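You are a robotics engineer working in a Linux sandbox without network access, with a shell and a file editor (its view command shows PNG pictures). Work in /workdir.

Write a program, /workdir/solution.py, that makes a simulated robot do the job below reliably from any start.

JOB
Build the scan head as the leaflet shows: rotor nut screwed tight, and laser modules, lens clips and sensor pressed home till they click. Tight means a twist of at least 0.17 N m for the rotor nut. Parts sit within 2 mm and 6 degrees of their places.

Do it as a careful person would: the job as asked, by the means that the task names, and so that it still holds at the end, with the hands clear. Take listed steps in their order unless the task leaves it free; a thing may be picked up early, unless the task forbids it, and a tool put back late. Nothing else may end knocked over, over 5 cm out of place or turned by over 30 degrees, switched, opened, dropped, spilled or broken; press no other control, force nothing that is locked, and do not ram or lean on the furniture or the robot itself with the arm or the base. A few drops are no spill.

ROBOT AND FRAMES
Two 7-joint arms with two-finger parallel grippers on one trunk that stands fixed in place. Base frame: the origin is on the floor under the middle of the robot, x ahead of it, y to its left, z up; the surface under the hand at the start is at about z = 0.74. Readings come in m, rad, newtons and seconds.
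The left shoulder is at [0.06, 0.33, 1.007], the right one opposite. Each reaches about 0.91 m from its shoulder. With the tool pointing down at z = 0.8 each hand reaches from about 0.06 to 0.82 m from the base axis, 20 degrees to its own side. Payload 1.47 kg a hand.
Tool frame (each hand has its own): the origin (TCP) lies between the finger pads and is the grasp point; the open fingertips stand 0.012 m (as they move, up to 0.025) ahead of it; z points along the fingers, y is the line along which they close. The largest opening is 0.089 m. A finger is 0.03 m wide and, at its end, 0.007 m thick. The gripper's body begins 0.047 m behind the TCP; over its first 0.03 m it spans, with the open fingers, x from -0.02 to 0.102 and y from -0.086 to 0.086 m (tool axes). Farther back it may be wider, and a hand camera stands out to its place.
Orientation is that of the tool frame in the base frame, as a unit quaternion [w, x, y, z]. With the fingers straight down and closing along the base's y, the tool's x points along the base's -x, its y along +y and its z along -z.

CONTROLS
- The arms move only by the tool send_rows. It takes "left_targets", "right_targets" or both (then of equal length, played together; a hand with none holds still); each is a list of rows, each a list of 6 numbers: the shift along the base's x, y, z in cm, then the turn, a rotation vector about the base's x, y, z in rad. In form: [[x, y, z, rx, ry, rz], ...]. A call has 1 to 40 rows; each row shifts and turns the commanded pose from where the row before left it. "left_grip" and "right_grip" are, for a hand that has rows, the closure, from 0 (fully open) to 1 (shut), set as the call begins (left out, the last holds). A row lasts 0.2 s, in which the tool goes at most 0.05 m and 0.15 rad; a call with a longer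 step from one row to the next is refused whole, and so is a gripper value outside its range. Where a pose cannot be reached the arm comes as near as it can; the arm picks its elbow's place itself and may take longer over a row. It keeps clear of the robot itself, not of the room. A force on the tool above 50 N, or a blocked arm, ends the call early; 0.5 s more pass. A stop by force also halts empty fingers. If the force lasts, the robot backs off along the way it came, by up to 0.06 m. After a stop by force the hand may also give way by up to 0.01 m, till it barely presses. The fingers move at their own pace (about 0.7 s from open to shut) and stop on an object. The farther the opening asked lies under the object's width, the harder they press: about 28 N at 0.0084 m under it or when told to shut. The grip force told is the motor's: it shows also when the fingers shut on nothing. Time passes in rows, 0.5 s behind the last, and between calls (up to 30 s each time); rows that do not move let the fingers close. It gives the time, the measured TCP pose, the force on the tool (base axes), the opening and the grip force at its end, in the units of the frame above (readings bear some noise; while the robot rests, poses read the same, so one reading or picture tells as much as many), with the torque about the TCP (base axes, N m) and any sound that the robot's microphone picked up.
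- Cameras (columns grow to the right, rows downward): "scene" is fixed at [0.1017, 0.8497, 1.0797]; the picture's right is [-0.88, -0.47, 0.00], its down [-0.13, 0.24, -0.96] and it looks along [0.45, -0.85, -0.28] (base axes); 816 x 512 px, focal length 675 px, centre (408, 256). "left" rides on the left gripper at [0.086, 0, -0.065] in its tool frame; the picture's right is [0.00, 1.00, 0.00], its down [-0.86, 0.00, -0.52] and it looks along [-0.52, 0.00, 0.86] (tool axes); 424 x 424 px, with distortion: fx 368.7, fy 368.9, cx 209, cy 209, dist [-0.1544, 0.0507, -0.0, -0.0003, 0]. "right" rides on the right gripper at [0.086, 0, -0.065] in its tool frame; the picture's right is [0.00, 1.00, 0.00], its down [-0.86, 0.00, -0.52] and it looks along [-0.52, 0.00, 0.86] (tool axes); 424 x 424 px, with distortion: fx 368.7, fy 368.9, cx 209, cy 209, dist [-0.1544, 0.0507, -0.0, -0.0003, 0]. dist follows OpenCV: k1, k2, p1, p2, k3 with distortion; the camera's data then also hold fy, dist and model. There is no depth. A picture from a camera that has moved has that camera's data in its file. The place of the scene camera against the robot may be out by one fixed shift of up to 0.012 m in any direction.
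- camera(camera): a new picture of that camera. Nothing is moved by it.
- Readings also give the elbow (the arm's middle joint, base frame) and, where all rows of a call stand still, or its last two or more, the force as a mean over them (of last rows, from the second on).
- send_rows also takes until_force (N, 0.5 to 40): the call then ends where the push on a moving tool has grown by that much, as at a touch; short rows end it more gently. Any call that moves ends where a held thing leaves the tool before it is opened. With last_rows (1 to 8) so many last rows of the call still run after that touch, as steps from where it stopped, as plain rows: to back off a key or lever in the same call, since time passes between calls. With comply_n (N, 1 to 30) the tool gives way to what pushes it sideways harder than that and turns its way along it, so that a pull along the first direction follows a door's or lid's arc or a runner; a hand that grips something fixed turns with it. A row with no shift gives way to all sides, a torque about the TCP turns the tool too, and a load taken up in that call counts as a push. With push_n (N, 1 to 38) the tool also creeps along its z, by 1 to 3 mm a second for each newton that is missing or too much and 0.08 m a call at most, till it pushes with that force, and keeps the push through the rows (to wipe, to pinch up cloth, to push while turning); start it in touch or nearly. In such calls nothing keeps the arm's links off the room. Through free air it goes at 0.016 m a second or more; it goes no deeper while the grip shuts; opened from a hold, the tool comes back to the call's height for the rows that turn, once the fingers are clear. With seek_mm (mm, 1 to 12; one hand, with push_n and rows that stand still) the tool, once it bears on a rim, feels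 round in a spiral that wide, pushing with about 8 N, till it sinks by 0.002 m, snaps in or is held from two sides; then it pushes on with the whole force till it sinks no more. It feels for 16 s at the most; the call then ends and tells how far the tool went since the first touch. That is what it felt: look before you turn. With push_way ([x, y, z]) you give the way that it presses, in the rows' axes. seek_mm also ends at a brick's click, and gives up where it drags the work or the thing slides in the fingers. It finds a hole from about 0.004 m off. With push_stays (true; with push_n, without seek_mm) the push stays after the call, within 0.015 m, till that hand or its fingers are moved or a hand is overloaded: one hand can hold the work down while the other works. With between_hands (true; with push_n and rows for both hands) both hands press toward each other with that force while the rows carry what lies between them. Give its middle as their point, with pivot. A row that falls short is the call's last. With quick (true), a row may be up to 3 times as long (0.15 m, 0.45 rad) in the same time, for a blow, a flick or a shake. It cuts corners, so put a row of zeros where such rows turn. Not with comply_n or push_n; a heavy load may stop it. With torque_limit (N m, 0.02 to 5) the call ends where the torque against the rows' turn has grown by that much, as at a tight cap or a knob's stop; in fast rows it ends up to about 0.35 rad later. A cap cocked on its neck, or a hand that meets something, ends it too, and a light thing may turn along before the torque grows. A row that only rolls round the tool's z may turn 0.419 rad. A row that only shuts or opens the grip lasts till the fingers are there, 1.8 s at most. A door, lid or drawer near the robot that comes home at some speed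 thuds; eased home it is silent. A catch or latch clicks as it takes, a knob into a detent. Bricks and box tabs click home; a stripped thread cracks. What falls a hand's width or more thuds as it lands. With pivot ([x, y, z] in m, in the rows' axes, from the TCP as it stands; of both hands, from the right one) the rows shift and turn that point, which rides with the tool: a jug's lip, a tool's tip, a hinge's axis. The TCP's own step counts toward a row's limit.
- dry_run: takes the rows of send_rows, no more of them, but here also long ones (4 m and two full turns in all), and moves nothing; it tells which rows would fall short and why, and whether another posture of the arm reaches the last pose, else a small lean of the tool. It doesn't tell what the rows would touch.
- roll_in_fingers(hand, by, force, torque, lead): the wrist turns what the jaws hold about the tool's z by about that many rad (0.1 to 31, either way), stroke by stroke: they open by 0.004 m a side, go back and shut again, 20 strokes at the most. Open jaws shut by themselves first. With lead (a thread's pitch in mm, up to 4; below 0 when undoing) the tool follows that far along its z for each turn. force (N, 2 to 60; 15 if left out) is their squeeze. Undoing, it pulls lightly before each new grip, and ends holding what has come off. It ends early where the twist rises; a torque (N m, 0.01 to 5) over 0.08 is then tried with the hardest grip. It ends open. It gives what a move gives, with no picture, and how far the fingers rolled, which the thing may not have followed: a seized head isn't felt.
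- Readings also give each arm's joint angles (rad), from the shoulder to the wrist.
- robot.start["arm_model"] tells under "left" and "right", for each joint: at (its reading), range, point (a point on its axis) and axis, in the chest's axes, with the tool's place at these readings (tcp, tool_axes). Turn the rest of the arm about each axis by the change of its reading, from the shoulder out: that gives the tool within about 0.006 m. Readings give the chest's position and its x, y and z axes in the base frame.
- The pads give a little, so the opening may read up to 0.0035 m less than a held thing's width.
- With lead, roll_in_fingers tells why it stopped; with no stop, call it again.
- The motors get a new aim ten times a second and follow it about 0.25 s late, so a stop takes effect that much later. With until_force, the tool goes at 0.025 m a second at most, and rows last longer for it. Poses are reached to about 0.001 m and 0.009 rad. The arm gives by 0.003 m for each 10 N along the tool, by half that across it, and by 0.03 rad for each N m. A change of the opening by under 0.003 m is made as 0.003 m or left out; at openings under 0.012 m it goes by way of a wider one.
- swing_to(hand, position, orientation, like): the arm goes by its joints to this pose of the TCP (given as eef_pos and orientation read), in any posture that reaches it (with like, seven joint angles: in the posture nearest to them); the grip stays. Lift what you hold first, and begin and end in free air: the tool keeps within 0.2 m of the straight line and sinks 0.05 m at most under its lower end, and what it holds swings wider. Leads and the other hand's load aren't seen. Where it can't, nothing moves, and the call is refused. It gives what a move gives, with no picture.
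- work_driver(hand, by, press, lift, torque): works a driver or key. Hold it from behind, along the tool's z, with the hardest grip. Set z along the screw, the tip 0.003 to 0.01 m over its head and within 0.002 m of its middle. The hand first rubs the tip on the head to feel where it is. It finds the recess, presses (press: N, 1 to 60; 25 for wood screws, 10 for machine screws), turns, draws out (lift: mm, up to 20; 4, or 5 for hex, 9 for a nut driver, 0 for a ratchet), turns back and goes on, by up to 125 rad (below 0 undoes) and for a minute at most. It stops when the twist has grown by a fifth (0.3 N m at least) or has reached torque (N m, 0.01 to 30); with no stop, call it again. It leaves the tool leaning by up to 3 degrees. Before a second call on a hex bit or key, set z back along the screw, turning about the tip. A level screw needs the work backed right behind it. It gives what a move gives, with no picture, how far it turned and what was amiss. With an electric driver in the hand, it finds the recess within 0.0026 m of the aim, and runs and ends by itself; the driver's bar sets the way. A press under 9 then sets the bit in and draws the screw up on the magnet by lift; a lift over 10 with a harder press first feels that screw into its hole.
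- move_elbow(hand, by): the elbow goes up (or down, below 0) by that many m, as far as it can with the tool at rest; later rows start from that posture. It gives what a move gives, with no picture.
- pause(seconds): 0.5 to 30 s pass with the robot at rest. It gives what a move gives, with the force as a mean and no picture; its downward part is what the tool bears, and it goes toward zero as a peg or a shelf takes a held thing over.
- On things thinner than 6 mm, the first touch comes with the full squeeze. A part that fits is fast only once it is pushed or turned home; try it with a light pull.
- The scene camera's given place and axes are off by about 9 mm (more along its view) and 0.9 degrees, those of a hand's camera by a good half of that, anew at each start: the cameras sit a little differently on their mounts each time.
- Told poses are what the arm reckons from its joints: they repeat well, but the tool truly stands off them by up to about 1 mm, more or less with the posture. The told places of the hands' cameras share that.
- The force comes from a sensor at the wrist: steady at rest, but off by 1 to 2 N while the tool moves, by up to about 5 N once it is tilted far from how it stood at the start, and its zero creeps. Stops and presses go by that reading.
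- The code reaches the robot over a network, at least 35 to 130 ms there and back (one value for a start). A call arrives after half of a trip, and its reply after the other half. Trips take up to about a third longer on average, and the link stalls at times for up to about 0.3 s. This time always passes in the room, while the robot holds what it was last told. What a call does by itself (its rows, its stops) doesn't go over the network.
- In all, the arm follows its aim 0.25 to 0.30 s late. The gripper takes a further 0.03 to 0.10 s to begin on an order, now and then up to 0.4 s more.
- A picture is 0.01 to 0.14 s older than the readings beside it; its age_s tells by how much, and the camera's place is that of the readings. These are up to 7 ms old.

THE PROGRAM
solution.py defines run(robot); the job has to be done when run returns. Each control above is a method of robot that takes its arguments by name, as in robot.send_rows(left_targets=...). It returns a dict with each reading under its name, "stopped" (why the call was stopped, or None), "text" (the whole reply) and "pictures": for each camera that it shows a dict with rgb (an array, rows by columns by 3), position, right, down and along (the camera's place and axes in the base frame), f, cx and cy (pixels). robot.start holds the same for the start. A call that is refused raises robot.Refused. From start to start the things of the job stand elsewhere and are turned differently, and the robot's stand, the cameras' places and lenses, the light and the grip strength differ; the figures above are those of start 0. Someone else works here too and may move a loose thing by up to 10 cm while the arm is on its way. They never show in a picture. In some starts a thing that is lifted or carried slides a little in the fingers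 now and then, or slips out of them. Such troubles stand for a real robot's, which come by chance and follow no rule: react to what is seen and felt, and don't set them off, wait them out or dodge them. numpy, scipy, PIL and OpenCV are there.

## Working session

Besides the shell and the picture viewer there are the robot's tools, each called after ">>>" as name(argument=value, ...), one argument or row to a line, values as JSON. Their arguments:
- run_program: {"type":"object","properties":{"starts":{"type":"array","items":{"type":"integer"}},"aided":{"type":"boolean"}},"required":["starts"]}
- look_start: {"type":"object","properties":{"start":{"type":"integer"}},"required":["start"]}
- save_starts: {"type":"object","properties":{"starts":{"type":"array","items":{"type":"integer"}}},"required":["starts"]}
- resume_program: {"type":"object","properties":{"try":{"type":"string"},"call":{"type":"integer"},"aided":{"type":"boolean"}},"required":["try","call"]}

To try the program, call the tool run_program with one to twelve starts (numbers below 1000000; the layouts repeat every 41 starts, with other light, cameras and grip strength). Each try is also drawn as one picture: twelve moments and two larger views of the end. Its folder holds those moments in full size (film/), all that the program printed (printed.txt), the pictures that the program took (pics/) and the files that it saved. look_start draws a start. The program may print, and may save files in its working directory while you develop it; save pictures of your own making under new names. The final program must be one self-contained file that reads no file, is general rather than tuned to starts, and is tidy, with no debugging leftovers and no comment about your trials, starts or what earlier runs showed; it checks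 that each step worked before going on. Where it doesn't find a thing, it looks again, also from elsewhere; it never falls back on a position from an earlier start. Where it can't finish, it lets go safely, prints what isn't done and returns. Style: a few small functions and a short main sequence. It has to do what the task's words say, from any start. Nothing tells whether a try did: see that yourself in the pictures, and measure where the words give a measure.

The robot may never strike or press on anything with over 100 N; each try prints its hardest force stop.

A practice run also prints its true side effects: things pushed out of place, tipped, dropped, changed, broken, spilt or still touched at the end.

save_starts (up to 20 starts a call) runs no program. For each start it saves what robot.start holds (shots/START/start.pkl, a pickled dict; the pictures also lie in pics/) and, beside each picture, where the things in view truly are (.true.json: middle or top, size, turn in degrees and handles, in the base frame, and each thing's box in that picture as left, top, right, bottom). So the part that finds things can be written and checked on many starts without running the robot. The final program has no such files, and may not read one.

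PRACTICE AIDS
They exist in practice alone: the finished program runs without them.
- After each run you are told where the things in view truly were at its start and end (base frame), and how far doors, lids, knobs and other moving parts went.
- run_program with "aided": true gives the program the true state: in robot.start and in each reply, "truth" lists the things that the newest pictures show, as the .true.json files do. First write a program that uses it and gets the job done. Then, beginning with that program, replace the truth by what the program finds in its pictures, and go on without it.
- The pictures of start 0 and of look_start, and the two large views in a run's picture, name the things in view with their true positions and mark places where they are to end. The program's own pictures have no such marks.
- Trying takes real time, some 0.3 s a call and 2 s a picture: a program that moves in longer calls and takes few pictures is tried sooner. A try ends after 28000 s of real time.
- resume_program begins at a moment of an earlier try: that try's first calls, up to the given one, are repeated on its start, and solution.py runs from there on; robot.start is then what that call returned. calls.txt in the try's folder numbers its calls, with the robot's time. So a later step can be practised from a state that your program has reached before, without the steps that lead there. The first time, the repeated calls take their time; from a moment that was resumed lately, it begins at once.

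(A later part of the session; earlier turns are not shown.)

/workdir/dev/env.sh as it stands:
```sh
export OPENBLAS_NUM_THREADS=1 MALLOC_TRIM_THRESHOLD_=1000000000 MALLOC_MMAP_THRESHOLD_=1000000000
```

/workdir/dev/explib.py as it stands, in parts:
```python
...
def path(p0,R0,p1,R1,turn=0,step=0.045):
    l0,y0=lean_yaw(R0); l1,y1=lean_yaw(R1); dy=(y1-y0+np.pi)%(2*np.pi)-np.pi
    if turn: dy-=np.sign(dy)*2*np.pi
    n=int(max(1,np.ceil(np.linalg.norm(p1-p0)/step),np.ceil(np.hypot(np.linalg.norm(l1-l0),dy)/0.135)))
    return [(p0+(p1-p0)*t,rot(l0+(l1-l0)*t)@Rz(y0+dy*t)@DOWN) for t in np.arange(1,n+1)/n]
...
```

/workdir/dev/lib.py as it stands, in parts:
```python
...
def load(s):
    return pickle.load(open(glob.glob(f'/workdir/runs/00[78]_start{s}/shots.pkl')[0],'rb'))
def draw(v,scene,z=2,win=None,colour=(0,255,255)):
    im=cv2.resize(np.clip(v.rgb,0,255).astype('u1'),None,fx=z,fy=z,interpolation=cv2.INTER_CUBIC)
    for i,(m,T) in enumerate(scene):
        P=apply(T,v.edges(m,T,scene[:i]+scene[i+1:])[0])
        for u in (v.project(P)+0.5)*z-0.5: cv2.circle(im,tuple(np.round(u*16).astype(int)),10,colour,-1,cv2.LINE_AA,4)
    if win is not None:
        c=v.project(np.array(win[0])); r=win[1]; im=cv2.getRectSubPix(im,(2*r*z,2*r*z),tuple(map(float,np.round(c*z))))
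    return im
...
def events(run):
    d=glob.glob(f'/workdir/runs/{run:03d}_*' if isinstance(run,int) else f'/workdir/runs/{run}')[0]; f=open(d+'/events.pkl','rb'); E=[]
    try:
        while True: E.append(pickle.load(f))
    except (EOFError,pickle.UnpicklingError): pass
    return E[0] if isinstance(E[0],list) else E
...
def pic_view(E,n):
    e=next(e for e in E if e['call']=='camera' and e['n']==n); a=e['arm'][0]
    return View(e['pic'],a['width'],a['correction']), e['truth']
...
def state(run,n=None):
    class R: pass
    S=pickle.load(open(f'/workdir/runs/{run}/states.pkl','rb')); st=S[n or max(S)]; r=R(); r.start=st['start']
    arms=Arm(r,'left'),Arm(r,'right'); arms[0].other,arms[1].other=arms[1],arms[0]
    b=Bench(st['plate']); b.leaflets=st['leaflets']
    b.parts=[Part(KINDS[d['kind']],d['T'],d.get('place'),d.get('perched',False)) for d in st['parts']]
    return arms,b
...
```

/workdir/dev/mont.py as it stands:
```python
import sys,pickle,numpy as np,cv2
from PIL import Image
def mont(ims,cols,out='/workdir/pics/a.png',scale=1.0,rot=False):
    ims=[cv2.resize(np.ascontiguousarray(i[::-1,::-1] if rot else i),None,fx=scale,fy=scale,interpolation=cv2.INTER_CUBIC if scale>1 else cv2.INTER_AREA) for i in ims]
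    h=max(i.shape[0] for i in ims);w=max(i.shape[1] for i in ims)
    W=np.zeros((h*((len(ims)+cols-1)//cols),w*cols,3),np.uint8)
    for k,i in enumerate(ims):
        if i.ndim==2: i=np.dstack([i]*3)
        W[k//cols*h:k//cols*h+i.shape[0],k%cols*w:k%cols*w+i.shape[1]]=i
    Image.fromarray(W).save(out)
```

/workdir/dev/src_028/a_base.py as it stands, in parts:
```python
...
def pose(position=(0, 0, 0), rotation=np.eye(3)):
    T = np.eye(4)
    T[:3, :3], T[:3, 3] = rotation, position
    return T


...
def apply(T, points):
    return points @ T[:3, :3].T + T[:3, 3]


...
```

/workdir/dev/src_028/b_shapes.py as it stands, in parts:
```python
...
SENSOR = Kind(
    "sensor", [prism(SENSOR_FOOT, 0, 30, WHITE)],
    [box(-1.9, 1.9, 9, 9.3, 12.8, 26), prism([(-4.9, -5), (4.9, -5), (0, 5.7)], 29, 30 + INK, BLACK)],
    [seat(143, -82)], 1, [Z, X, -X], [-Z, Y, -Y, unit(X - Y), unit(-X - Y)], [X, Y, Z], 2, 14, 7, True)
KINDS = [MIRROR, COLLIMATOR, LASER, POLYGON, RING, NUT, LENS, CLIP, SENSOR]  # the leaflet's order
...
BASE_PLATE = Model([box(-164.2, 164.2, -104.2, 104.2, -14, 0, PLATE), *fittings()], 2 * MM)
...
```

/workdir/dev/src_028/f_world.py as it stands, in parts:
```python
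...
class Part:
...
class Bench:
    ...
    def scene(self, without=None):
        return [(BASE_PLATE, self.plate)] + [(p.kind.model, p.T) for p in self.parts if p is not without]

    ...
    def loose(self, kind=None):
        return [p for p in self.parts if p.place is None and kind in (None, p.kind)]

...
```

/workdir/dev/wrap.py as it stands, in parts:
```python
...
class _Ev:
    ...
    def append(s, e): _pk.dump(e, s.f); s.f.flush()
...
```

```bash
cd /workdir/dev; . ./env.sh; sed -n 1,80p lib.py; sed -n 505,600p ../runs/028_start53/log.txt | cut -c1-230
```

```text
import glob,pickle,time,sys,os
exec(''.join(open(f).read() for f in sorted(glob.glob('/workdir/dev/src/[a-y]_*.py'))))
from mont import mont
np.set_printoptions(precision=2,suppress=True,linewidth=180)
def load(s):
    return pickle.load(open(glob.glob(f'/workdir/runs/00[78]_start{s}/shots.pkl')[0],'rb'))
def draw(v,scene,z=2,win=None,colour=(0,255,255)):
    im=cv2.resize(np.clip(v.rgb,0,255).astype('u1'),None,fx=z,fy=z,interpolation=cv2.INTER_CUBIC)
    for i,(m,T) in enumerate(scene):
        P=apply(T,v.edges(m,T,scene[:i]+scene[i+1:])[0])
        for u in (v.project(P)+0.5)*z-0.5: cv2.circle(im,tuple(np.round(u*16).astype(int)),10,colour,-1,cv2.LINE_AA,4)
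    if win is not None:
        c=v.project(np.array(win[0])); r=win[1]; im=cv2.getRectSubPix(im,(2*r*z,2*r*z),tuple(map(float,np.round(c*z))))
    return im
def crop(v,model,T,others=(),r=0.034,px=260,dots=True):
    c=v.project(apply(T,model.corners.mean(0))); rp=r*v.f/norm(T[:3,3]-v.eye); z=px/2/rp
    M=np.array([[z,0,px/2-z*c[0]],[0,z,px/2-z*c[1]]]); im=cv2.warpAffine(np.clip(v.rgb,0,255).astype('u1'),M,(px,px),flags=cv2.INTER_CUBIC)
    if dots:
        E=v.edges(model,T,list(others)); _,d,cl=v.match(T,E,2)
        for u,ok in zip(v.project(apply(T,E[0]))@M[:,:2].T+M[:,2],cl*(abs(d)<1)): cv2.circle(im,tuple(np.round(u*16).astype(int).tolist()),18,(0,255,0) if ok>0.6 else (255,255,255) if ok>0.2 else (0,80,255),-1,cv2.LINE_AA,4)
    return im
MODELS={K.name:K.model for K in KINDS}; MODELS['plate']=BASE_PLATE; KIND={K.name:K for K in KINDS}
def events(run):
    d=glob.glob(f'/workdir/runs/{run:03d}_*' if isinstance(run,int) else f'/workdir/runs/{run}')[0]; f=open(d+'/events.pkl','rb'); E=[]
    try:
        while True: E.append(pickle.load(f))
    except (EOFError,pickle.UnpicklingError): pass
    return E[0] if isinstance(E[0],list) else E
def view_of(E,f):
    p=next(e for e in E if e['call']=='camera' and e['n']==f['pic'])['pic']
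    v=View(p,f['width'],inv(f['told'])@f['cam']); return v,[(MODELS[n],T) for n,T in f['others']]
def mm(A,B):
    o=offset(A,B); return np.r_[o[:3]*1e3,np.degrees(o[3:])]
def pic_view(E,n):
    e=next(e for e in E if e['call']=='camera' and e['n']==n); a=e['arm'][0]
    return View(e['pic'],a['width'],a['correction']), e['truth']
def truth_of(tr,name): return [t for t in tr if name in t['name']]
def state(run,n=None):
    class R: pass
    S=pickle.load(open(f'/workdir/runs/{run}/states.pkl','rb')); st=S[n or max(S)]; r=R(); r.start=st['start']
    arms=Arm(r,'left'),Arm(r,'right'); arms[0].other,arms[1].other=arms[1],arms[0]
    b=Bench(st['plate']); b.leaflets=st['leaflets']
    b.parts=[Part(KINDS[d['kind']],d['T'],d.get('place'),d.get('perched',False)) for d in st['parts']]
    return arms,b
def topview(b,win=(0.25,0.9,-0.5,0.55),z=1.4):
    r=b.relief(); im=cv2.applyColorMap((np.clip((r.maps[0]-BENCH_Z)/0.06,0,1)**0.6*255).astype('u1'),cv2.COLORMAP_VIRIDIS)[...,::-1]
    (u0,v0),(u1,v1)=r.cells(np.array([win[::2],win[1::2]])); im=np.ascontiguousarray(im[v0:v1,u0:u1].transpose(1,0,2)[::-1,::-1]); return cv2.resize(im,None,fx=z,fy=z,interpolation=cv2.INTER_NEAREST)
  state kept at call 559
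 > install [] n=559 real=1105 cpu=246
  > inspect ['lens clip'] n=559 real=1105 cpu=246
   #564 send r 4 {'until_force': 8} t=1299 p=[ 452.1 -252.4  845.1] F=[-0.3 -0.4 -0.3] M=[ 0.08 -0.05  0.  ] w=32.5  
  > next_step ['lens clip'] n=565 real=1111 cpu=246
   step ('right', 'lean', 0, 0, 'w', 0.0298, 'place', None, 0.2, 'at [ 453.79 -240.23  746.88] up [ 1. -0. -0.] to [ 501.67 -280.46  746.9 ]')
  > pick ['right', 'lens clip'] n=565 real=1119 cpu=251
   #566 send r 1 {'right_grip': 0.55} t=1306 p=[ 452.3 -252.1  844.9] F=[-0.2 -0.6 -0.2] M=[ 0.1  -0.04 -0.01] w=40.5  
   #568 send r 1 {'until_force': 8} t=1309 p=[ 454.3 -240.1  802.8] F=[-0.3 -0.4 -0.3] M=[ 0.07 -0.08 -0.01] w=40.5  
   fit[pick] pic#569 share=0.72/101 moved=[-0.26 -0.38 -0.11  0.03 -0.07 -0.33] 
   #570 send r 2 {'until_force': 5} t=1311 p=[ 453.8 -240.4  767.1] F=[-0.7 -0.4 -0.5] M=[ 0.07 -0.11  0.  ] w=40.5  
   #571 send r 1 {'right_grip': 1.0} t=1312 p=[ 453.8 -240.4  767.3] F=[-0.6 -0.2 -0.4] M=[ 0.06 -0.1   0.  ] w=29.6  
  > bring_in ['right'] n=571 real=1122 cpu=251
  > set_down ['right'] n=571 real=1122 cpu=252
   #575 send r 1 {'until_force': 8} t=1322 p=[ 493.8 -277.8  797.7] F=[-0.5 -0.4 -0.3] M=[ 0.08 -0.09  0.01] w=29.6  
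   #576 send r 10 {'until_force': 3} t=1325 p=[ 493.5 -277.9  767.3] F=[-0.3 -0.4 -0.2] M=[ 0.08 -0.06  0.  ] w=29.6 STOP the force on the tool changed by as much as was asked 
   #577 send r 1 {'right_grip': 0.55} t=1326 p=[ 493.5 -277.9  767.3] F=[-0.4 -0.4 -0.3] M=[ 0.07 -0.07 -0.01] w=40.1  
  > inspect ['lens clip'] n=578 real=1129 cpu=252
  > next_step ['lens clip'] n=580 real=1130 cpu=252
   step ('left', 'lean', 65, 25, 'w', 0.0298, 'place', None, 0.36, 'at [ 493.69 -277.16  746.79] up [ 1. -0.  0.] to [ 486.58 -228.23  740.  ]')
  > pick ['left', 'lens clip'] n=580 real=1135 cpu=256
   #581 send l 1 {'left_grip': 0.55} t=1334 p=[ 269.5  579.7 1049.4] F=[-0.1 -0.4 -0.2] M=[ 0.09 -0.02 -0.01] w=40.1  
   #588 send l 1 {'until_force': 8} t=1351 p=[ 472.4 -271.4  802.6] F=[ 0.3 -0.5 -0.2] M=[-0.04  0.02  0.09] w=40.1  
   fit[pick] pic#589 share=0.95/81 moved=[-0.05  0.74 -0.19  0.02  0.01 -0.13] 
   #590 send l 2 {'until_force': 5} t=1353 p=[ 473.  -270.4  772.5] F=[ 0.4  0.  -0.2] M=[-0.06  0.01  0.03] w=40.1 STOP the force on the tool changed by as much as was asked 
   #591 send l 1 {'until_force': 5} t=1355 p=[ 472.9 -270.4  772.3] F=[ 0.2 -0.2  0.8] M=[-0.03  0.09  0.06] w=40.1 STOP the force on the tool changed by as much as was asked 
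   #592 send l 1 {'left_grip': 0.55} t=1356 p=[ 472.8 -270.4  772.4] F=[ 0.1 -0.2  1. ] M=[-0.02  0.12  0.06] w=40.1  
   TROUBLE pick the fingers missed a lens clip
  > inspect ['lens clip'] n=593 real=1143 cpu=256
   LOSE lens clip [ 493.65 -276.4   746.61]
   > hunt ['lens clip'] n=593 real=1143 cpu=256
    #599 send r 3 {'until_force': 8} t=1372 p=[ 489.2 -278.9  923.3] F=[-0.5 -0.3 -0.4] M=[ 0.06 -0.06 -0.01] w=40.1  
    fit[plate_seen] pic#606 share=0.76/1579 moved=[-0.59  0.03 -0.02  0.14  0.07 -0.21] 
    fallen views=4 ev=10.0 10.0 share=0.97
    HUNT lens clip 0.025 (array([ 495.02, -277.35,  746.9 ]), array([1., 0., 0.]), False) (array([  17.02, -157.35,  -20.1 ]), 0)
  > next_step ['lens clip'] n=608 real=1160 cpu=261
   step ('left', 'lean', 25, 65, 'w', 0.0298, 'place', None, 0.44, 'at [ 493.43 -277.4   746.9 ] up [ 1.  0. -0.] to [ 633.94 -261.03  740.  ]')
  > pick ['left', 'lens clip'] n=608 real=1166 cpu=265
   #609 send l 1 {'left_grip': 0.55} t=1392 p=[ 270.1  580.2 1049.6] F=[ 0.2 -0.4 -0.2] M=[ 0.09  0.02 -0.03] w=40.1  
   #616 send l 1 {'until_force': 8} t=1408 p=[ 476.2 -272.6  806.2] F=[ 0.1  0.1 -0.2] M=[-0.01  0.03 -0.01] w=40.1  
   fit[pick] pic#617 share=0.98/97 moved=[ 0.39  0.63  0.04 -0.02 -0.08 -0.3 ] 
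   #618 send l 2 {'until_force': 5} t=1410 p=[ 476.6 -271.7  771.4] F=[ 0.3 -0.2 -0.4] M=[0.01 0.05 0.  ] w=40.1  
   #619 send l 1 {'left_grip': 1.0} t=1411 p=[ 476.6 -271.7  771.4] F=[ 0.3 -0.1 -0.3] M=[0.   0.05 0.  ] w=29.6  
  > bring_in ['left'] n=619 real=1173 cpu=265
  > set_down ['left'] n=619 real=1173 cpu=265
   #623 send l 1 {'until_force': 8} t=1420 p=[ 611.4 -251.   797. ] F=[ 0.2 -0.4 -0.3] M=[-0.05  0.01  0.08] w=29.6  
   #624 send l 10 {'until_force': 3} t=1424 p=[ 611.5 -251.3  766.4] F=[ 0.5 -0.3  1.6] M=[-0.05  0.    0.05] w=29.6  
   #625 send l 1 {'left_grip': 0.55} t=1424 p=[ 611.4 -251.2  765.5] F=[ 0.  -0.3 -0.2] M=[-0.06  0.    0.07] w=40.1  
  > inspect ['lens clip'] n=626 real=1179 cpu=266
   #633 send r 4 {'until_force': 8} t=1442 p=[ 645.8 -260.2  846.5] F=[-0.6  0.  -0.4] M=[ 0.03 -0.09 -0.01] w=40.1  
  > next_step ['lens clip'] n=634 real=1184 cpu=266
   step ('right', 'lean', 0, 0, 'w', 0.0298, 'place', 1, 0.4, 'at [ 634.34 -262.65  748.73] up [-0. -0.  1.] to [ 478.61 -160.05  765.36]')
  > pick ['right', 'lens clip'] n=634 real=1184 cpu=266
   #635 send r 1 {'right_grip': 0.55} t=1444 p=[ 646.5 -260.5  846.5] F=[-0.5  0.  -0.6] M=[ 0.02 -0.08  0.  ] w=40.1  
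   fit[pick] pic#637 share=0.76/92 moved=[-0.4  -0.22 -0.29 -0.05 -0.16 -0.05] 
   #638 send r 2 {'until_force': 5} t=1447 p=[ 634.  -263.5  776.5] F=[ 0.   0.1 -0.2] M=[-0.01 -0.01  0.  ] w=40.1  
   #639 send r 1 {'right_grip': 1.0} t=1448 p=[ 633.8 -263.2  776.1] F=[-0.4 -0.2 -0.3] M=[ 0.05 -0.07 -0.01] w=29.6  
  > bring_in ['right'] n=639 real=1187 cpu=266
  > put_in ['right'] n=639 real=1187 cpu=266
   #642 send r 1 {'until_force': 8} t=1456 p=[ 479.3 -160.1  824.3] F=[ 0.1 -0.3 -0.5] M=[ 0.06  0.   -0.01] w=29.6  
   fit[plate_seen] pic#643 share=0.93/294 moved=[-0.35  0.39  0.59  0.09 -0.04 -0.11] 
   #644 send r 10 {'until_force': 4} t=1458 p=[ 477.5 -159.6  814.5] F=[-0.5 -0.1 -0.3] M=[ 0.02 -0.02 -0.01] w=29.6 STOP the force on the tool changed by as much as was asked 
   #645 send r 1 {'push_n': 18, 'seek_mm': 3} t=1463 p=[ 477.  -160.1  801.5] F=[ 0.7  0.1 -0.4] M=[ 0.08 -0.1  -0.03] w=29.6 STOP it sank and bears again, or is held from two sides the right tool went since the first touch: [-0.0
   #646 send r 1 {'right_grip': 0.55} t=1464 p=[ 477.  -160.1  801.4] F=[-0.3 -0.4 -0.6] M=[ 0.08 -0.06 -0.01] w=39.5  
  state kept at call 647
 > install [] n=647 real=1197 cpu=267
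  > inspect ['lens clip'] n=647 real=1197 cpu=267
  > next_step ['lens clip'] n=649 real=1199 cpu=267
   step ('right', 'lean', 0, 0, 'w', 0.0298, 'place', None, 0.2, 'at [ 388.49 -415.38  746.79] up [ 1. -0. -0.] to [ 501.67 -280.46  746.9 ]')
  > pick ['right', 'lens clip'] n=649 real=1203 cpu=271
   #650 send r 1 {'right_grip': 0.55} t=1473 p=[ 396.4 -424.6  844. ] F=[-0.1 -0.2 -0.4] M=[ 0.05 -0.03  0.  ] w=39.5  
   #653 send r 5 {'until_force': 8} t=1483 p=[ 388.6 -415.5  802.4] F=[-0.3 -0.2 -0.1] M=[ 0.05 -0.07  0.  ] w=39.5  
   fit[pick] pic#654 share=0.83/101 moved=[ 0.13 -0.23 -0.   -0.01 -0.02  0.04] 
   #655 send r 2 {'until_force': 5} t=1486 p=[ 388.7 -415.3  767.7] F=[-0.4 -0.5 -0.5] M=[ 0.09 -0.07 -0.02] w=39.5  
   #656 send r 1 {'right_grip': 1.0} t=1486 p=[ 389.  -415.4  767.8] F=[-0.3 -0.5 -0.5] M=[ 0.1  -0.06  0.  ] w=29.6  
  > bring_in ['right'] n=656 real=1208 cpu=271
   #657 send r 4 {'until_force': 8} t=1492 p=[ 388.5 -305.3  773.1] F=[-0.2 -0.6 -0.1] M=[ 0.11 -0.04  0.  ] w=29.6  
  > set_down ['right'] n=657 real=1210 cpu=271
   #661 send r 1 {'until_force': 8} t=1501 p=[ 492.8 -278.1  797.8] F=[-0.6 -0.3 -0.4] M=[ 0.07 -0.1   0.  ] w=29.6  
   #662 send r 10 {'until_force': 3} t=1504 p=[ 493.6 -278.6  767.7] F=[-0.2 -0.4 -0.3] M=[ 0.08 -0.06 -0.01] w=29.6 STOP the force on the tool changed by as much as was asked 
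   #663 send r 1 {'right_grip': 0.55} t=1505 p=[ 493.5 -278.6  767.7] F=[-0.3 -0.4 -0.5] M=[ 0.08 -0.06  0.  ] w=40.1  
  > inspect ['lens clip'] n=664 real=1216 cpu=271
  > next_step ['lens clip'] n=666 real=1217 cpu=272
   step ('left', 'lean', 65, 25, 'w', 0.0298, 'place', None, 0.36, 'at [ 493.66 -277.96  746.79] up [ 1.  0. -0.] to [ 486.58 -228.23  740.  ]')
  > pick ['left', 'lens clip'] n=666 real=1221 cpu=275
   #667 send l 1 {'left_grip': 0.55} t=1512 p=[ 270.9  580.3 1050.1] F=[ 0.  -0.1  0.2] M=[ 0.04  0.   -0.03] w=40.1  
   #674 send l 1 {'until_force': 8} t=1528 p=[ 472.7 -271.5  802.3] F=[0. 0. 0.] M=[-0.07  0.03  0.03] w=40.1  
   fit[pick] pic#675 share=0.94/82 moved=[ 0.25  0.57 -0.26  0.    0.01 -0.22] 
   #676 send l 2 {'until_force': 5} t=1530 p=[ 473.9 -270.7  772.2] F=[ 0.2 -0.1 -0.2] M=[-0.06  0.    0.03] w=40.1 STOP the force on the tool changed by as much as was asked 
   #677 send l 1 {'until_force': 5} t=1532 p=[ 473.3 -271.5  771.9] F=[ 0.5  0.  -0.1] M=[-0.07  0.04  0.02] w=40.1 STOP the force on the tool changed by as much as was asked 
   #678 send l 1 {'left_grip': 0.55} t=1532 p=[ 473.5 -271.6  771.9] F=[ 0.2  0.  -0.2] M=[-0.08  0.01  0.02] w=40.1  
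   TROUBLE pick the fingers missed a lens clip
  > inspect ['lens clip'] n=679 real=1229 cpu=275
   LOSE lens clip [ 493.92 -277.36  746.53]
   > hunt ['lens clip'] n=679 real=1229 cpu=275
    #685 send r 3 {'until_force': 8} t=1549 p=[ 489.3 -279.7  923.1] F=[-0.3 -0.2 -0.3] M=[ 0.03 -0.04  0.  ] w=40.1  
```

```bash
cd /workdir/dev; . ./env.sh; cat > tv.py <<'E'
from lib import *
arms,b=state('028_start53',559)
for p in b.loose(): print(p.kind.name,p.middle*1e3,p.T[2,:3])
E=events('028_start53')
ims=[]
for n in (589,600,602,604,606,675):
    try:
        v,tr=pic_view(E,n); ims.append(draw(v,b.scene(),1)); print(n,[(t['name'],np.array(t['centre'])*1e3) for t in tr if 'sensor' in t['name'] or 'clip' in t['name']])
    except StopIteration: pass
mont(ims,3)
E
python tv.py; grep -n "sensor" ../runs/028_start53/log.txt | cut -c1-200
```

```text
lens clip [ 453.91 -240.19  746.88] [ 1.  0. -0.]
sensor [ 372.3  -259.85  748.97] [ 1.  0. -0.]
lens clip [ 388.55 -415.27  746.9 ] [ 1.  0. -0.]
589 []
600 []
602 []
604 []
606 []
675 []
635:  > inspect ['sensor'] n=732 real=1274 cpu=285
636:  > next_step ['sensor'] n=734 real=1276 cpu=286
638:  > pick ['right', 'sensor'] n=734 real=1284 cpu=293
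650:  > inspect ['sensor'] n=748 real=1293 cpu=294
651:  > next_step ['sensor'] n=752 real=1295 cpu=295
653:  > pick ['right', 'sensor'] n=752 real=1295 cpu=295
```

```bash
cd /workdir/dev; . ./env.sh; cat > tv.py <<'E'
from lib import *
arms,b=state('028_start53',559)
E=events('028_start53')
s=[p for p in b.loose() if p.kind is SENSOR][0]
for n in (588,590,591,592,674,676,677,678):
    e=next(e for e in E if e['n']==n and 'reply' in e); r=e['reply']
    T=pose(r['left_eef_pos'],Rotation.from_quat(np.roll(r['left_orientation'],-1)).as_matrix())
    print(n,T[:3,3]*1e3,T[:3,0],T[:3,2],r['left_joint angles'],r['left_elbow'],r['left_contact_force'],r['left_wrist_torque'])
    if n==591: print(apply(inv(T)@s.T,SENSOR.body)*1e3); print(r['text'])
arms,b=state('028_start53',732)
for p in b.loose(): print(p.kind.name,p.middle*1e3,p.T[2,:3])
E
python tv.py;  sed -n 635,650p ../runs/028_start53/log.txt | cut -c1-200; ls ../runs/028_start53/film; grep -n "send_rows\|swing" ../runs/028_start53/calls.txt | sed -n 1,3p
```

```text
588 [ 472.4 -271.4  802.6] [ 0.41 -0.12  0.91] [ 0.87 -0.25 -0.42] [1.122, 0.873, 0.009, 1.531, -1.799, 0.782, 2.33] [0.171, 0.097, 1.155] [0.3, -0.5, -0.2] [-0.04, 0.02, 0.09]
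590 [ 473.  -270.4  772.5] [ 0.41 -0.12  0.91] [ 0.87 -0.25 -0.42] [1.124, 0.935, 0.003, 1.504, -1.841, 0.778, 2.382] [0.1749, 0.0889, 1.139] [0.4, 0.0, -0.2] [-0.06, 0.01, 0.03]
591 [ 472.9 -270.4  772.3] [ 0.41 -0.12  0.91] [ 0.87 -0.25 -0.42] [1.122, 0.935, 0.005, 1.503, -1.84, 0.777, 2.381] [0.1761, 0.089, 1.1389] [0.2, -0.2, 0.8] [-0.03, 0.09, 0.06]
[[-59.19  32.87 -92.31]
 [-54.09  33.   -81.45]
 [-56.97  33.07 -73.47]
 [-62.4   33.07 -70.92]
 [-70.38  32.99 -73.8 ]
 [-75.48  32.86 -84.66]
 [-59.03   2.87 -92.01]
 [-53.93   3.01 -81.15]
 [-56.81   3.07 -73.17]
 [-62.24   3.07 -70.62]
 [-70.22   3.   -73.5 ]
 [-75.33   2.86 -84.36]]
clock: 1354.6
left_eef_pos: [0.4729, -0.2704, 0.7723]
left_orientation: [0.076, 0.836, -0.119, 0.531]
left_contact_force: [0.2, -0.2, 0.8]
left_wrist_torque: [-0.03, 0.09, 0.06]
left_width: 0.0401
left_grasp_force: 0.1
left_joint angles: [1.122, 0.935, 0.005, 1.503, -1.84, 0.777, 2.381]
left_elbow: [0.1761, 0.089, 1.1389]
right_eef_pos: [0.2703, -0.5802, 1.0501]
right_orientation: [0.001, -0.436, 0.9, 0.0]
right_contact_force: [-0.6, -0.6, -0.5]
right_wrist_torque: [0.12, -0.11, 0.0]
right_width: 0.0401
right_grasp_force: 0.1
right_joint angles: [-0.878, -0.524, 0.003, 2.29, 0.003, 1.374, 1.363]
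right_elbow: [-0.0041, -0.2519, 1.287]
left joints allow a turn about the tool's z of: [5.411, -0.698]
chest position: [0.0001, -0.0, 1.007]
chest axes: [[1.0, 0.0, 0.0], [0.0, 1.0, 0.0], [0.0, 0.0, 1.0]]
stopped in row 1 (left hand): the force on the tool changed by as much as was asked; the commanded pose now lies on the row's line, as far along as the tool got
592 [ 472.8 -270.4  772.4] [ 0.41 -0.12  0.91] [ 0.87 -0.25 -0.42] [1.122, 0.935, 0.005, 1.504, -1.841, 0.778, 2.382] [0.1761, 0.089, 1.1389] [0.1, -0.2, 1.0] [-0.02, 0.12, 0.06]
674 [ 472.7 -271.5  802.3] [ 0.41 -0.12  0.91] [ 0.87 -0.24 -0.42] [1.124, 0.874, 0.009, 1.527, -1.794, 0.785, 2.325] [0.1711, 0.0969, 1.155] [0.0, 0.0, 0.0] [-0.07, 0.03, 0.03]
676 [ 473.9 -270.7  772.2] [ 0.41 -0.12  0.91] [ 0.87 -0.25 -0.42] [1.124, 0.939, 0.003, 1.497, -1.834, 0.78, 2.374] [0.1761, 0.089, 1.137] [0.2, -0.1, -0.2] [-0.06, 0.0, 0.03]
677 [ 473.3 -271.5  771.9] [ 0.41 -0.12  0.9 ] [ 0.87 -0.25 -0.43] [1.122, 0.941, 0.005, 1.496, -1.834, 0.778, 2.372] [0.1761, 0.089, 1.137] [0.5, 0.0, -0.1] [-0.07, 0.04, 0.02]
678 [ 473.5 -271.6  771.9] [ 0.41 -0.12  0.9 ] [ 0.87 -0.25 -0.43] [1.124, 0.941, 0.005, 1.496, -1.834, 0.778, 2.374] [0.1761, 0.089, 1.137] [0.2, 0.0, -0.2] [-0.08, 0.01, 0.02]
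sensor [ 372.3  -259.85  748.97] [ 1.  0. -0.]
  > inspect ['sensor'] n=732 real=1274 cpu=285
  > next_step ['sensor'] n=734 real=1276 cpu=286
   step ('right', 'lean', 25, 65, 'w', 0.018, 'place', None, 0.34, 'at [ 371.32 -259.26  748.94] up [1. 0. 0.] to [ 457.75 -253.21  740.  ]')
  > pick ['right', 'sensor'] n=734 real=1284 cpu=293
   #735 send r 1 {'right_grip': 0.68} t=1648 p=[ 379.7 -249.9  846.9] F=[-0.6 -0.6 -0.2] M=[ 0.11 -0.11  0.  ] w=27.9  
   #737 send r 1 {'until_force': 8} t=1651 p=[ 375.2 -245.8  806.4] F=[-0.5 -0.1 -0.1] M=[ 0.03 -0.08  0.03] w=27.9  
   fit[pick] pic#738 share=0.95/81 moved=[-0.28 -0.07 -0.5   0.12 -0.04 -0.25] 
   #739 send r 2 {'until_force': 5} t=1653 p=[ 375.  -245.8  770.9] F=[-0.5 -0.2 -0.2] M=[ 0.03 -0.07  0.02] w=27.9  
   #740 send r 1 {'right_grip': 1.0} t=1654 p=[ 375.  -245.6  771.2] F=[-0.7  0.1  0.7] M=[ 0.03 -0.08  0.03] w=18.4  
  > bring_in ['right'] n=740 real=1287 cpu=294
   #741 send r 2 {'until_force': 8} t=1656 p=[ 395.  -246.2  776.5] F=[-0.4 -0.4 -0.1] M=[ 0.08 -0.07  0.01] w=18.4  
  > set_down ['right'] n=741 real=1288 cpu=294
   #745 send r 2 {'until_force': 8} t=1663 p=[ 475.4 -267.4  799.3] F=[-0.5 -0.4 -0.1] M=[ 0.02 -0.05 -0.09] w=18.1  
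   #746 send r 10 {'until_force': 3} t=1666 p=[ 475.7 -267.2  770.3] F=[-0.8 -0.6  0.5] M=[ 0.06 -0.02 -0.13] w=18.1 STOP the force on the tool changed by as much as was asked 
   #747 send r 1 {'right_grip': 0.68} t=1668 p=[ 475.7 -267.1  770.2] F=[-0.7 -0.4 -0.1] M=[ 0.04 -0.04 -0.11] w=27.9  
  > inspect ['sensor'] n=748 real=1293 cpu=294
00_0s.png
01_53s.png
02_112s.png
03_175s.png
04_245s.png
05_399s.png
06_554s.png
07_816s.png
08_955s.png
09_1197s.png
10_1399s.png
11_1708s.png
1:1 0.9 s send_rows
3:3 2.0 s send_rows
5:5 7.0 s swing_to
```

View /workdir/runs/028_start53/film.png

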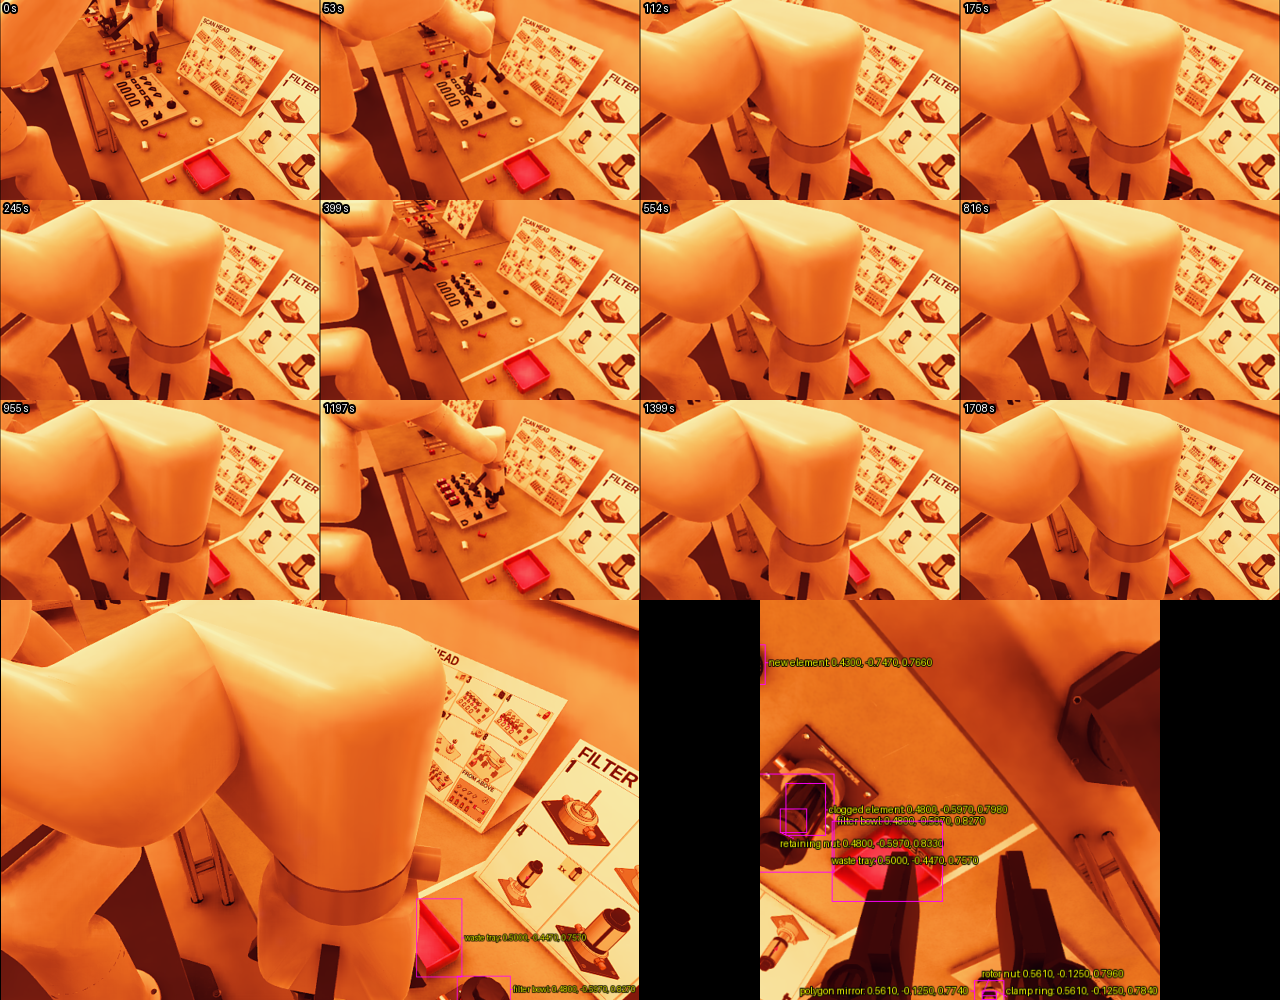

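```bash
cd /workdir/dev; . ./env.sh; cat > t65.py <<'E'
from lib import *
import os
for d in sorted(glob.glob('/workdir/runs/02[5-8]_*')):
    run=os.path.basename(d)
    try: S=pickle.load(open(d+'/states.pkl','rb'))
    except Exception: continue
    E=[e for e in events(run) if 'reply' in e]; ns=sorted(S)
    for n0,n1 in zip(ns,ns[1:]):
        A=[Part(KINDS[p['kind']],p['T']) for p in S[n0]['parts']]; B=[Part(KINDS[p['kind']],p['T']) for p in S[n1]['parts']]
        still=[a for a in A if any(b.kind is a.kind and norm(a.middle-b.middle)<.003 for b in B)]
        if not still: continue
        P=np.vstack([apply(p.T,p.kind.outline) for p in still]+[apply(S[n0]['plate'],BASE_PLATE.points)]); 
        last=None
        for e in E:
            if n0<e['n']<=n1:
                r=e['reply']; s=e['side']; T=pose(r[s+'_eef_pos'],Rotation.from_quat(np.roll(r[s+'_orientation'],-1)).as_matrix())
                if T[2,2]>-0.8: continue
                Q=apply(inv(T),P)*1e3; Q=Q[(Q[:,2]<-65)&(Q[:,2]>-200)&(abs(Q[:,1])<45)&(Q[:,0]<0)]
                if len(Q) and Q[:,0].max()>-58 and (last is None or e['n']>last+3):
                    last=e['n']; print(run,e['n'],Q[Q[:,0].argmax()],'STOP' if r['stopped'] else '',r[s+'_contact_force'],r[s+'_wrist_torque'])
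E
python t65.py
```

```text
(no output)
```

```bash
cd /workdir/dev; . ./env.sh; sed -i 's/>-58/>-75/' t65.py; python t65.py | sort -k4 | head -50
```

```text
(no output)
```

```bash
cd /workdir/dev; . ./env.sh; sed -i 's/T\[2,2\]>-0.8/T[2,2]<-0.8/; s/>-75/>-62/' t65.py; python t65.py | head -60
```

```text
025_start27 151 [-46.68  10.37 -65.11] STOP [-0.9, 0.4, 1.4] [-0.11, 0.03, -0.1]
025_start27 312 [ -39.29  -22.3  -125.05] STOP [-0.1, -0.5, 0.6] [0.05, -0.02, -0.02]
025_start27 469 [ -55.14   34.41 -162.69] STOP [-0.7, -0.2, 0.1] [0.06, -0.07, -0.1]
025_start28 369 [-44.03 -34.38 -66.38]  [0.0, -0.4, 0.8] [-0.08, 0.0, 0.03]
025_start28 394 [ -52.96  -35.01 -118.32] STOP [0.2, -0.7, 0.8] [0.01, 0.02, 0.08]
025_start28 459 [ -55.61   39.47 -154.7 ] STOP [0.0, -1.3, 1.5] [0.03, 0.08, 0.12]
025_start29 224 [-53.99  -2.34 -79.32] STOP [1.4, -0.6, 2.1] [0.03, 0.38, 0.06]
025_start29 297 [-43.6   31.59 -65.21]  [-0.1, 0.5, 0.4] [-0.05, 0.07, -0.05]
025_start29 736 [-53.4   44.92 -80.78] STOP [2.3, -1.1, 0.7] [0.06, 0.11, -0.27]
025_start29 788 [-58.21  44.37 -92.53] STOP [1.9, -1.0, 0.2] [-0.01, 0.13, -0.24]
025_start30 683 [-45.8  -42.86 -65.95]  [0.2, 0.4, 1.5] [0.14, 0.14, -0.05]
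025_start30 762 [ -55.33   13.32 -197.16] STOP [0.7, -0.1, 0.9] [0.05, -0.02, -0.03]
025_start31 261 [-37.02  22.   -65.62]  [-0.3, 0.3, 1.5] [-0.16, 0.07, -0.02]
025_start31 603 [ -56.3     0.17 -112.89] STOP [-0.1, -0.9, -0.5] [-0.02, 0.03, -0.05]
025_start31 633 [-39.91  10.38 -65.03] STOP [0.1, 0.2, 3.7] [0.19, 0.35, -0.04]
025_start31 762 [ -56.23    2.18 -118.85] STOP [-1.4, 2.2, 0.9] [-0.28, -0.17, -0.17]
025_start31 997 [ -58.96   33.25 -163.16] STOP [-1.7, 2.4, 2.1] [-0.3, -0.04, -0.31]
025_start31 1128 [-50.36 -35.91 -86.77] STOP [-0.7, -0.2, -0.2] [0.01, -0.04, 0.09]
025_start31 1398 [-41.33  12.07 -65.27] STOP [-0.8, 2.0, 1.8] [-0.15, 0.11, -0.27]
025_start31 1431 [-53.92 -21.19 -95.72] STOP [-0.2, 2.8, 0.5] [-0.12, 0.02, 0.08]
025_start32 287 [ -55.59  -35.43 -103.35]  [0.7, 0.3, -0.2] [-0.02, 0.03, -0.07]
025_start32 314 [-58.43 -44.86 -92.84] STOP [0.8, 0.4, 0.2] [0.0, 0.05, 0.11]
025_start32 346 [ -58.24   44.68 -158.78] STOP [1.5, 0.4, -0.2] [0.01, 0.04, 0.14]
025_start32 379 [-47.32  16.14 -65.51] STOP [0.5, -0.3, -0.1] [0.05, 0.03, -0.07]
025_start32 824 [-50.72 -36.18 -87.67] STOP [0.6, -2.2, 4.9] [0.49, 0.07, -0.04]
026_start33 203 [-48.41  42.98 -65.56] STOP [-1.7, 1.5, 0.8] [-0.05, -0.1, -0.13]
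026_start33 224 [-47.55   7.89 -65.38] STOP [0.7, 0.5, -0.8] [-0.06, 0.08, 0.02]
026_start33 259 [-47.99  45.   -75.91] STOP [-0.3, 0.0, 0.5] [-0.02, 0.03, 0.0]
026_start33 277 [-47.17 -15.36 -65.35] STOP [-0.5, 0.3, 0.7] [0.02, -0.03, 0.05]
026_start33 364 [ -58.87   43.43 -163.38] STOP [-0.6, -0.6, 0.5] [0.0, 0.0, -0.02]
026_start33 697 [-40.02 -41.69 -65.1 ] STOP [-3.5, -1.3, 2.1] [0.27, -0.09, 0.48]
026_start36 311 [ -52.17   18.71 -140.25] STOP [0.5, -0.3, 0.9] [-0.07, 0.04, 0.07]
026_start36 381 [ -58.87   26.46 -153.5 ] STOP [0.8, -0.2, 1.0] [-0.07, 0.08, 0.1]
026_start36 606 [-43.1   -5.81 -68.48] STOP [1.2, 1.9, -0.6] [0.02, 0.01, -0.05]
026_start37 212 [-38.2   34.84 -65.32]  [-0.3, 0.2, -0.1] [-0.01, -0.06, 0.06]
026_start37 234 [-47.04 -11.43 -65.02] STOP [-0.1, -0.4, -0.7] [0.01, -0.05, 0.01]
026_start37 284 [-55.45 -10.57 -97.07] STOP [0.0, 0.0, -0.7] [-0.02, -0.02, 0.03]
026_start37 538 [-45.18 -44.5  -65.3 ]  [-0.2, 0.3, 3.1] [-0.02, -0.01, 0.05]
026_start38 298 [ -54.32   36.67 -149.94] STOP [1.4, 0.3, 0.5] [-0.01, 0.06, 0.18]
026_start38 354 [-43.48 -35.78 -65.7 ] STOP [1.3, 0.4, 0.1] [-0.03, 0.08, 0.18]
026_start38 445 [-52.06 -25.54 -87.8 ] STOP [1.9, 0.3, -0.1] [-0.04, 0.16, 0.13]
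026_start38 688 [-50.38 -37.35 -87.18] STOP [-0.5, -2.3, 5.5] [0.74, 0.16, 0.08]
026_start38 739 [-59.12 -44.51 -91.47] STOP [1.7, -0.8, 0.4] [0.03, 0.02, 0.02]
026_start39 249 [-43.59  44.79 -65.85] STOP [-0.4, 0.5, -0.8] [0.04, -0.12, -0.1]
026_start39 265 [-43.64  29.8  -65.05]  [2.9, 0.7, -0.5] [-0.11, 0.15, -0.33]
026_start39 315 [-52.4  -44.51 -96.73]  [-0.5, 0.5, -1.1] [-0.02, -0.17, -0.07]
026_start41 252 [-50.51 -24.71 -66.35]  [0.1, 0.0, 0.0] [0.0, 0.02, 0.01]
026_start41 287 [-46.23  40.07 -65.17]  [0.7, 0.2, 1.2] [-0.05, 0.02, 0.0]
026_start41 300 [-57.94  44.58 -80.13]  [0.4, 0.1, 0.3] [0.02, 0.04, -0.07]
026_start41 362 [-49.34 -36.7  -66.25] STOP [0.4, 0.4, 0.3] [-0.04, 0.06, 0.07]
026_start41 450 [-50.36 -36.2  -65.85] STOP [0.2, 0.6, -0.3] [-0.02, 0.05, 0.06]
026_start41 601 [ -59.55  -44.8  -103.69]  [0.7, 0.4, 0.4] [-0.02, 0.1, -0.1]
026_start42 856 [-40.66 -33.49 -65.01] STOP [-1.2, 0.4, 1.1] [0.11, -0.09, 0.17]
026_start43 292 [ -56.26   29.76 -153.56]  [0.3, 0.3, 0.2] [0.06, 0.05, 0.14]
026_start43 652 [-40.92 -37.17 -67.06] STOP [-0.4, 0.5, 2.1] [0.17, 0.04, 0.01]
026_start45 231 [-55.89  44.26 -86.46] STOP [1.1, -0.2, 0.2] [-0.01, 0.04, 0.1]
026_start45 531 [ -50.53    2.57 -135.63] STOP [-0.1, 0.0, 1.4] [0.1, 0.03, 0.0]
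026_start45 563 [-49.55  20.13 -65.11] STOP [0.1, -1.0, 2.8] [0.26, -0.13, -0.06]
026_start45 576 [-48.63 -19.42 -68.41] STOP [0.5, -0.3, 0.9] [0.12, -0.04, -0.05]
026_start45 599 [-49.14 -20.7  -68.12] STOP [-0.7, 0.0, -0.3] [-0.04, 0.0, 0.07]Exception ignored on flushing sys.stdout:
BrokenPipeError: [Errno 32] Broken pipe
```

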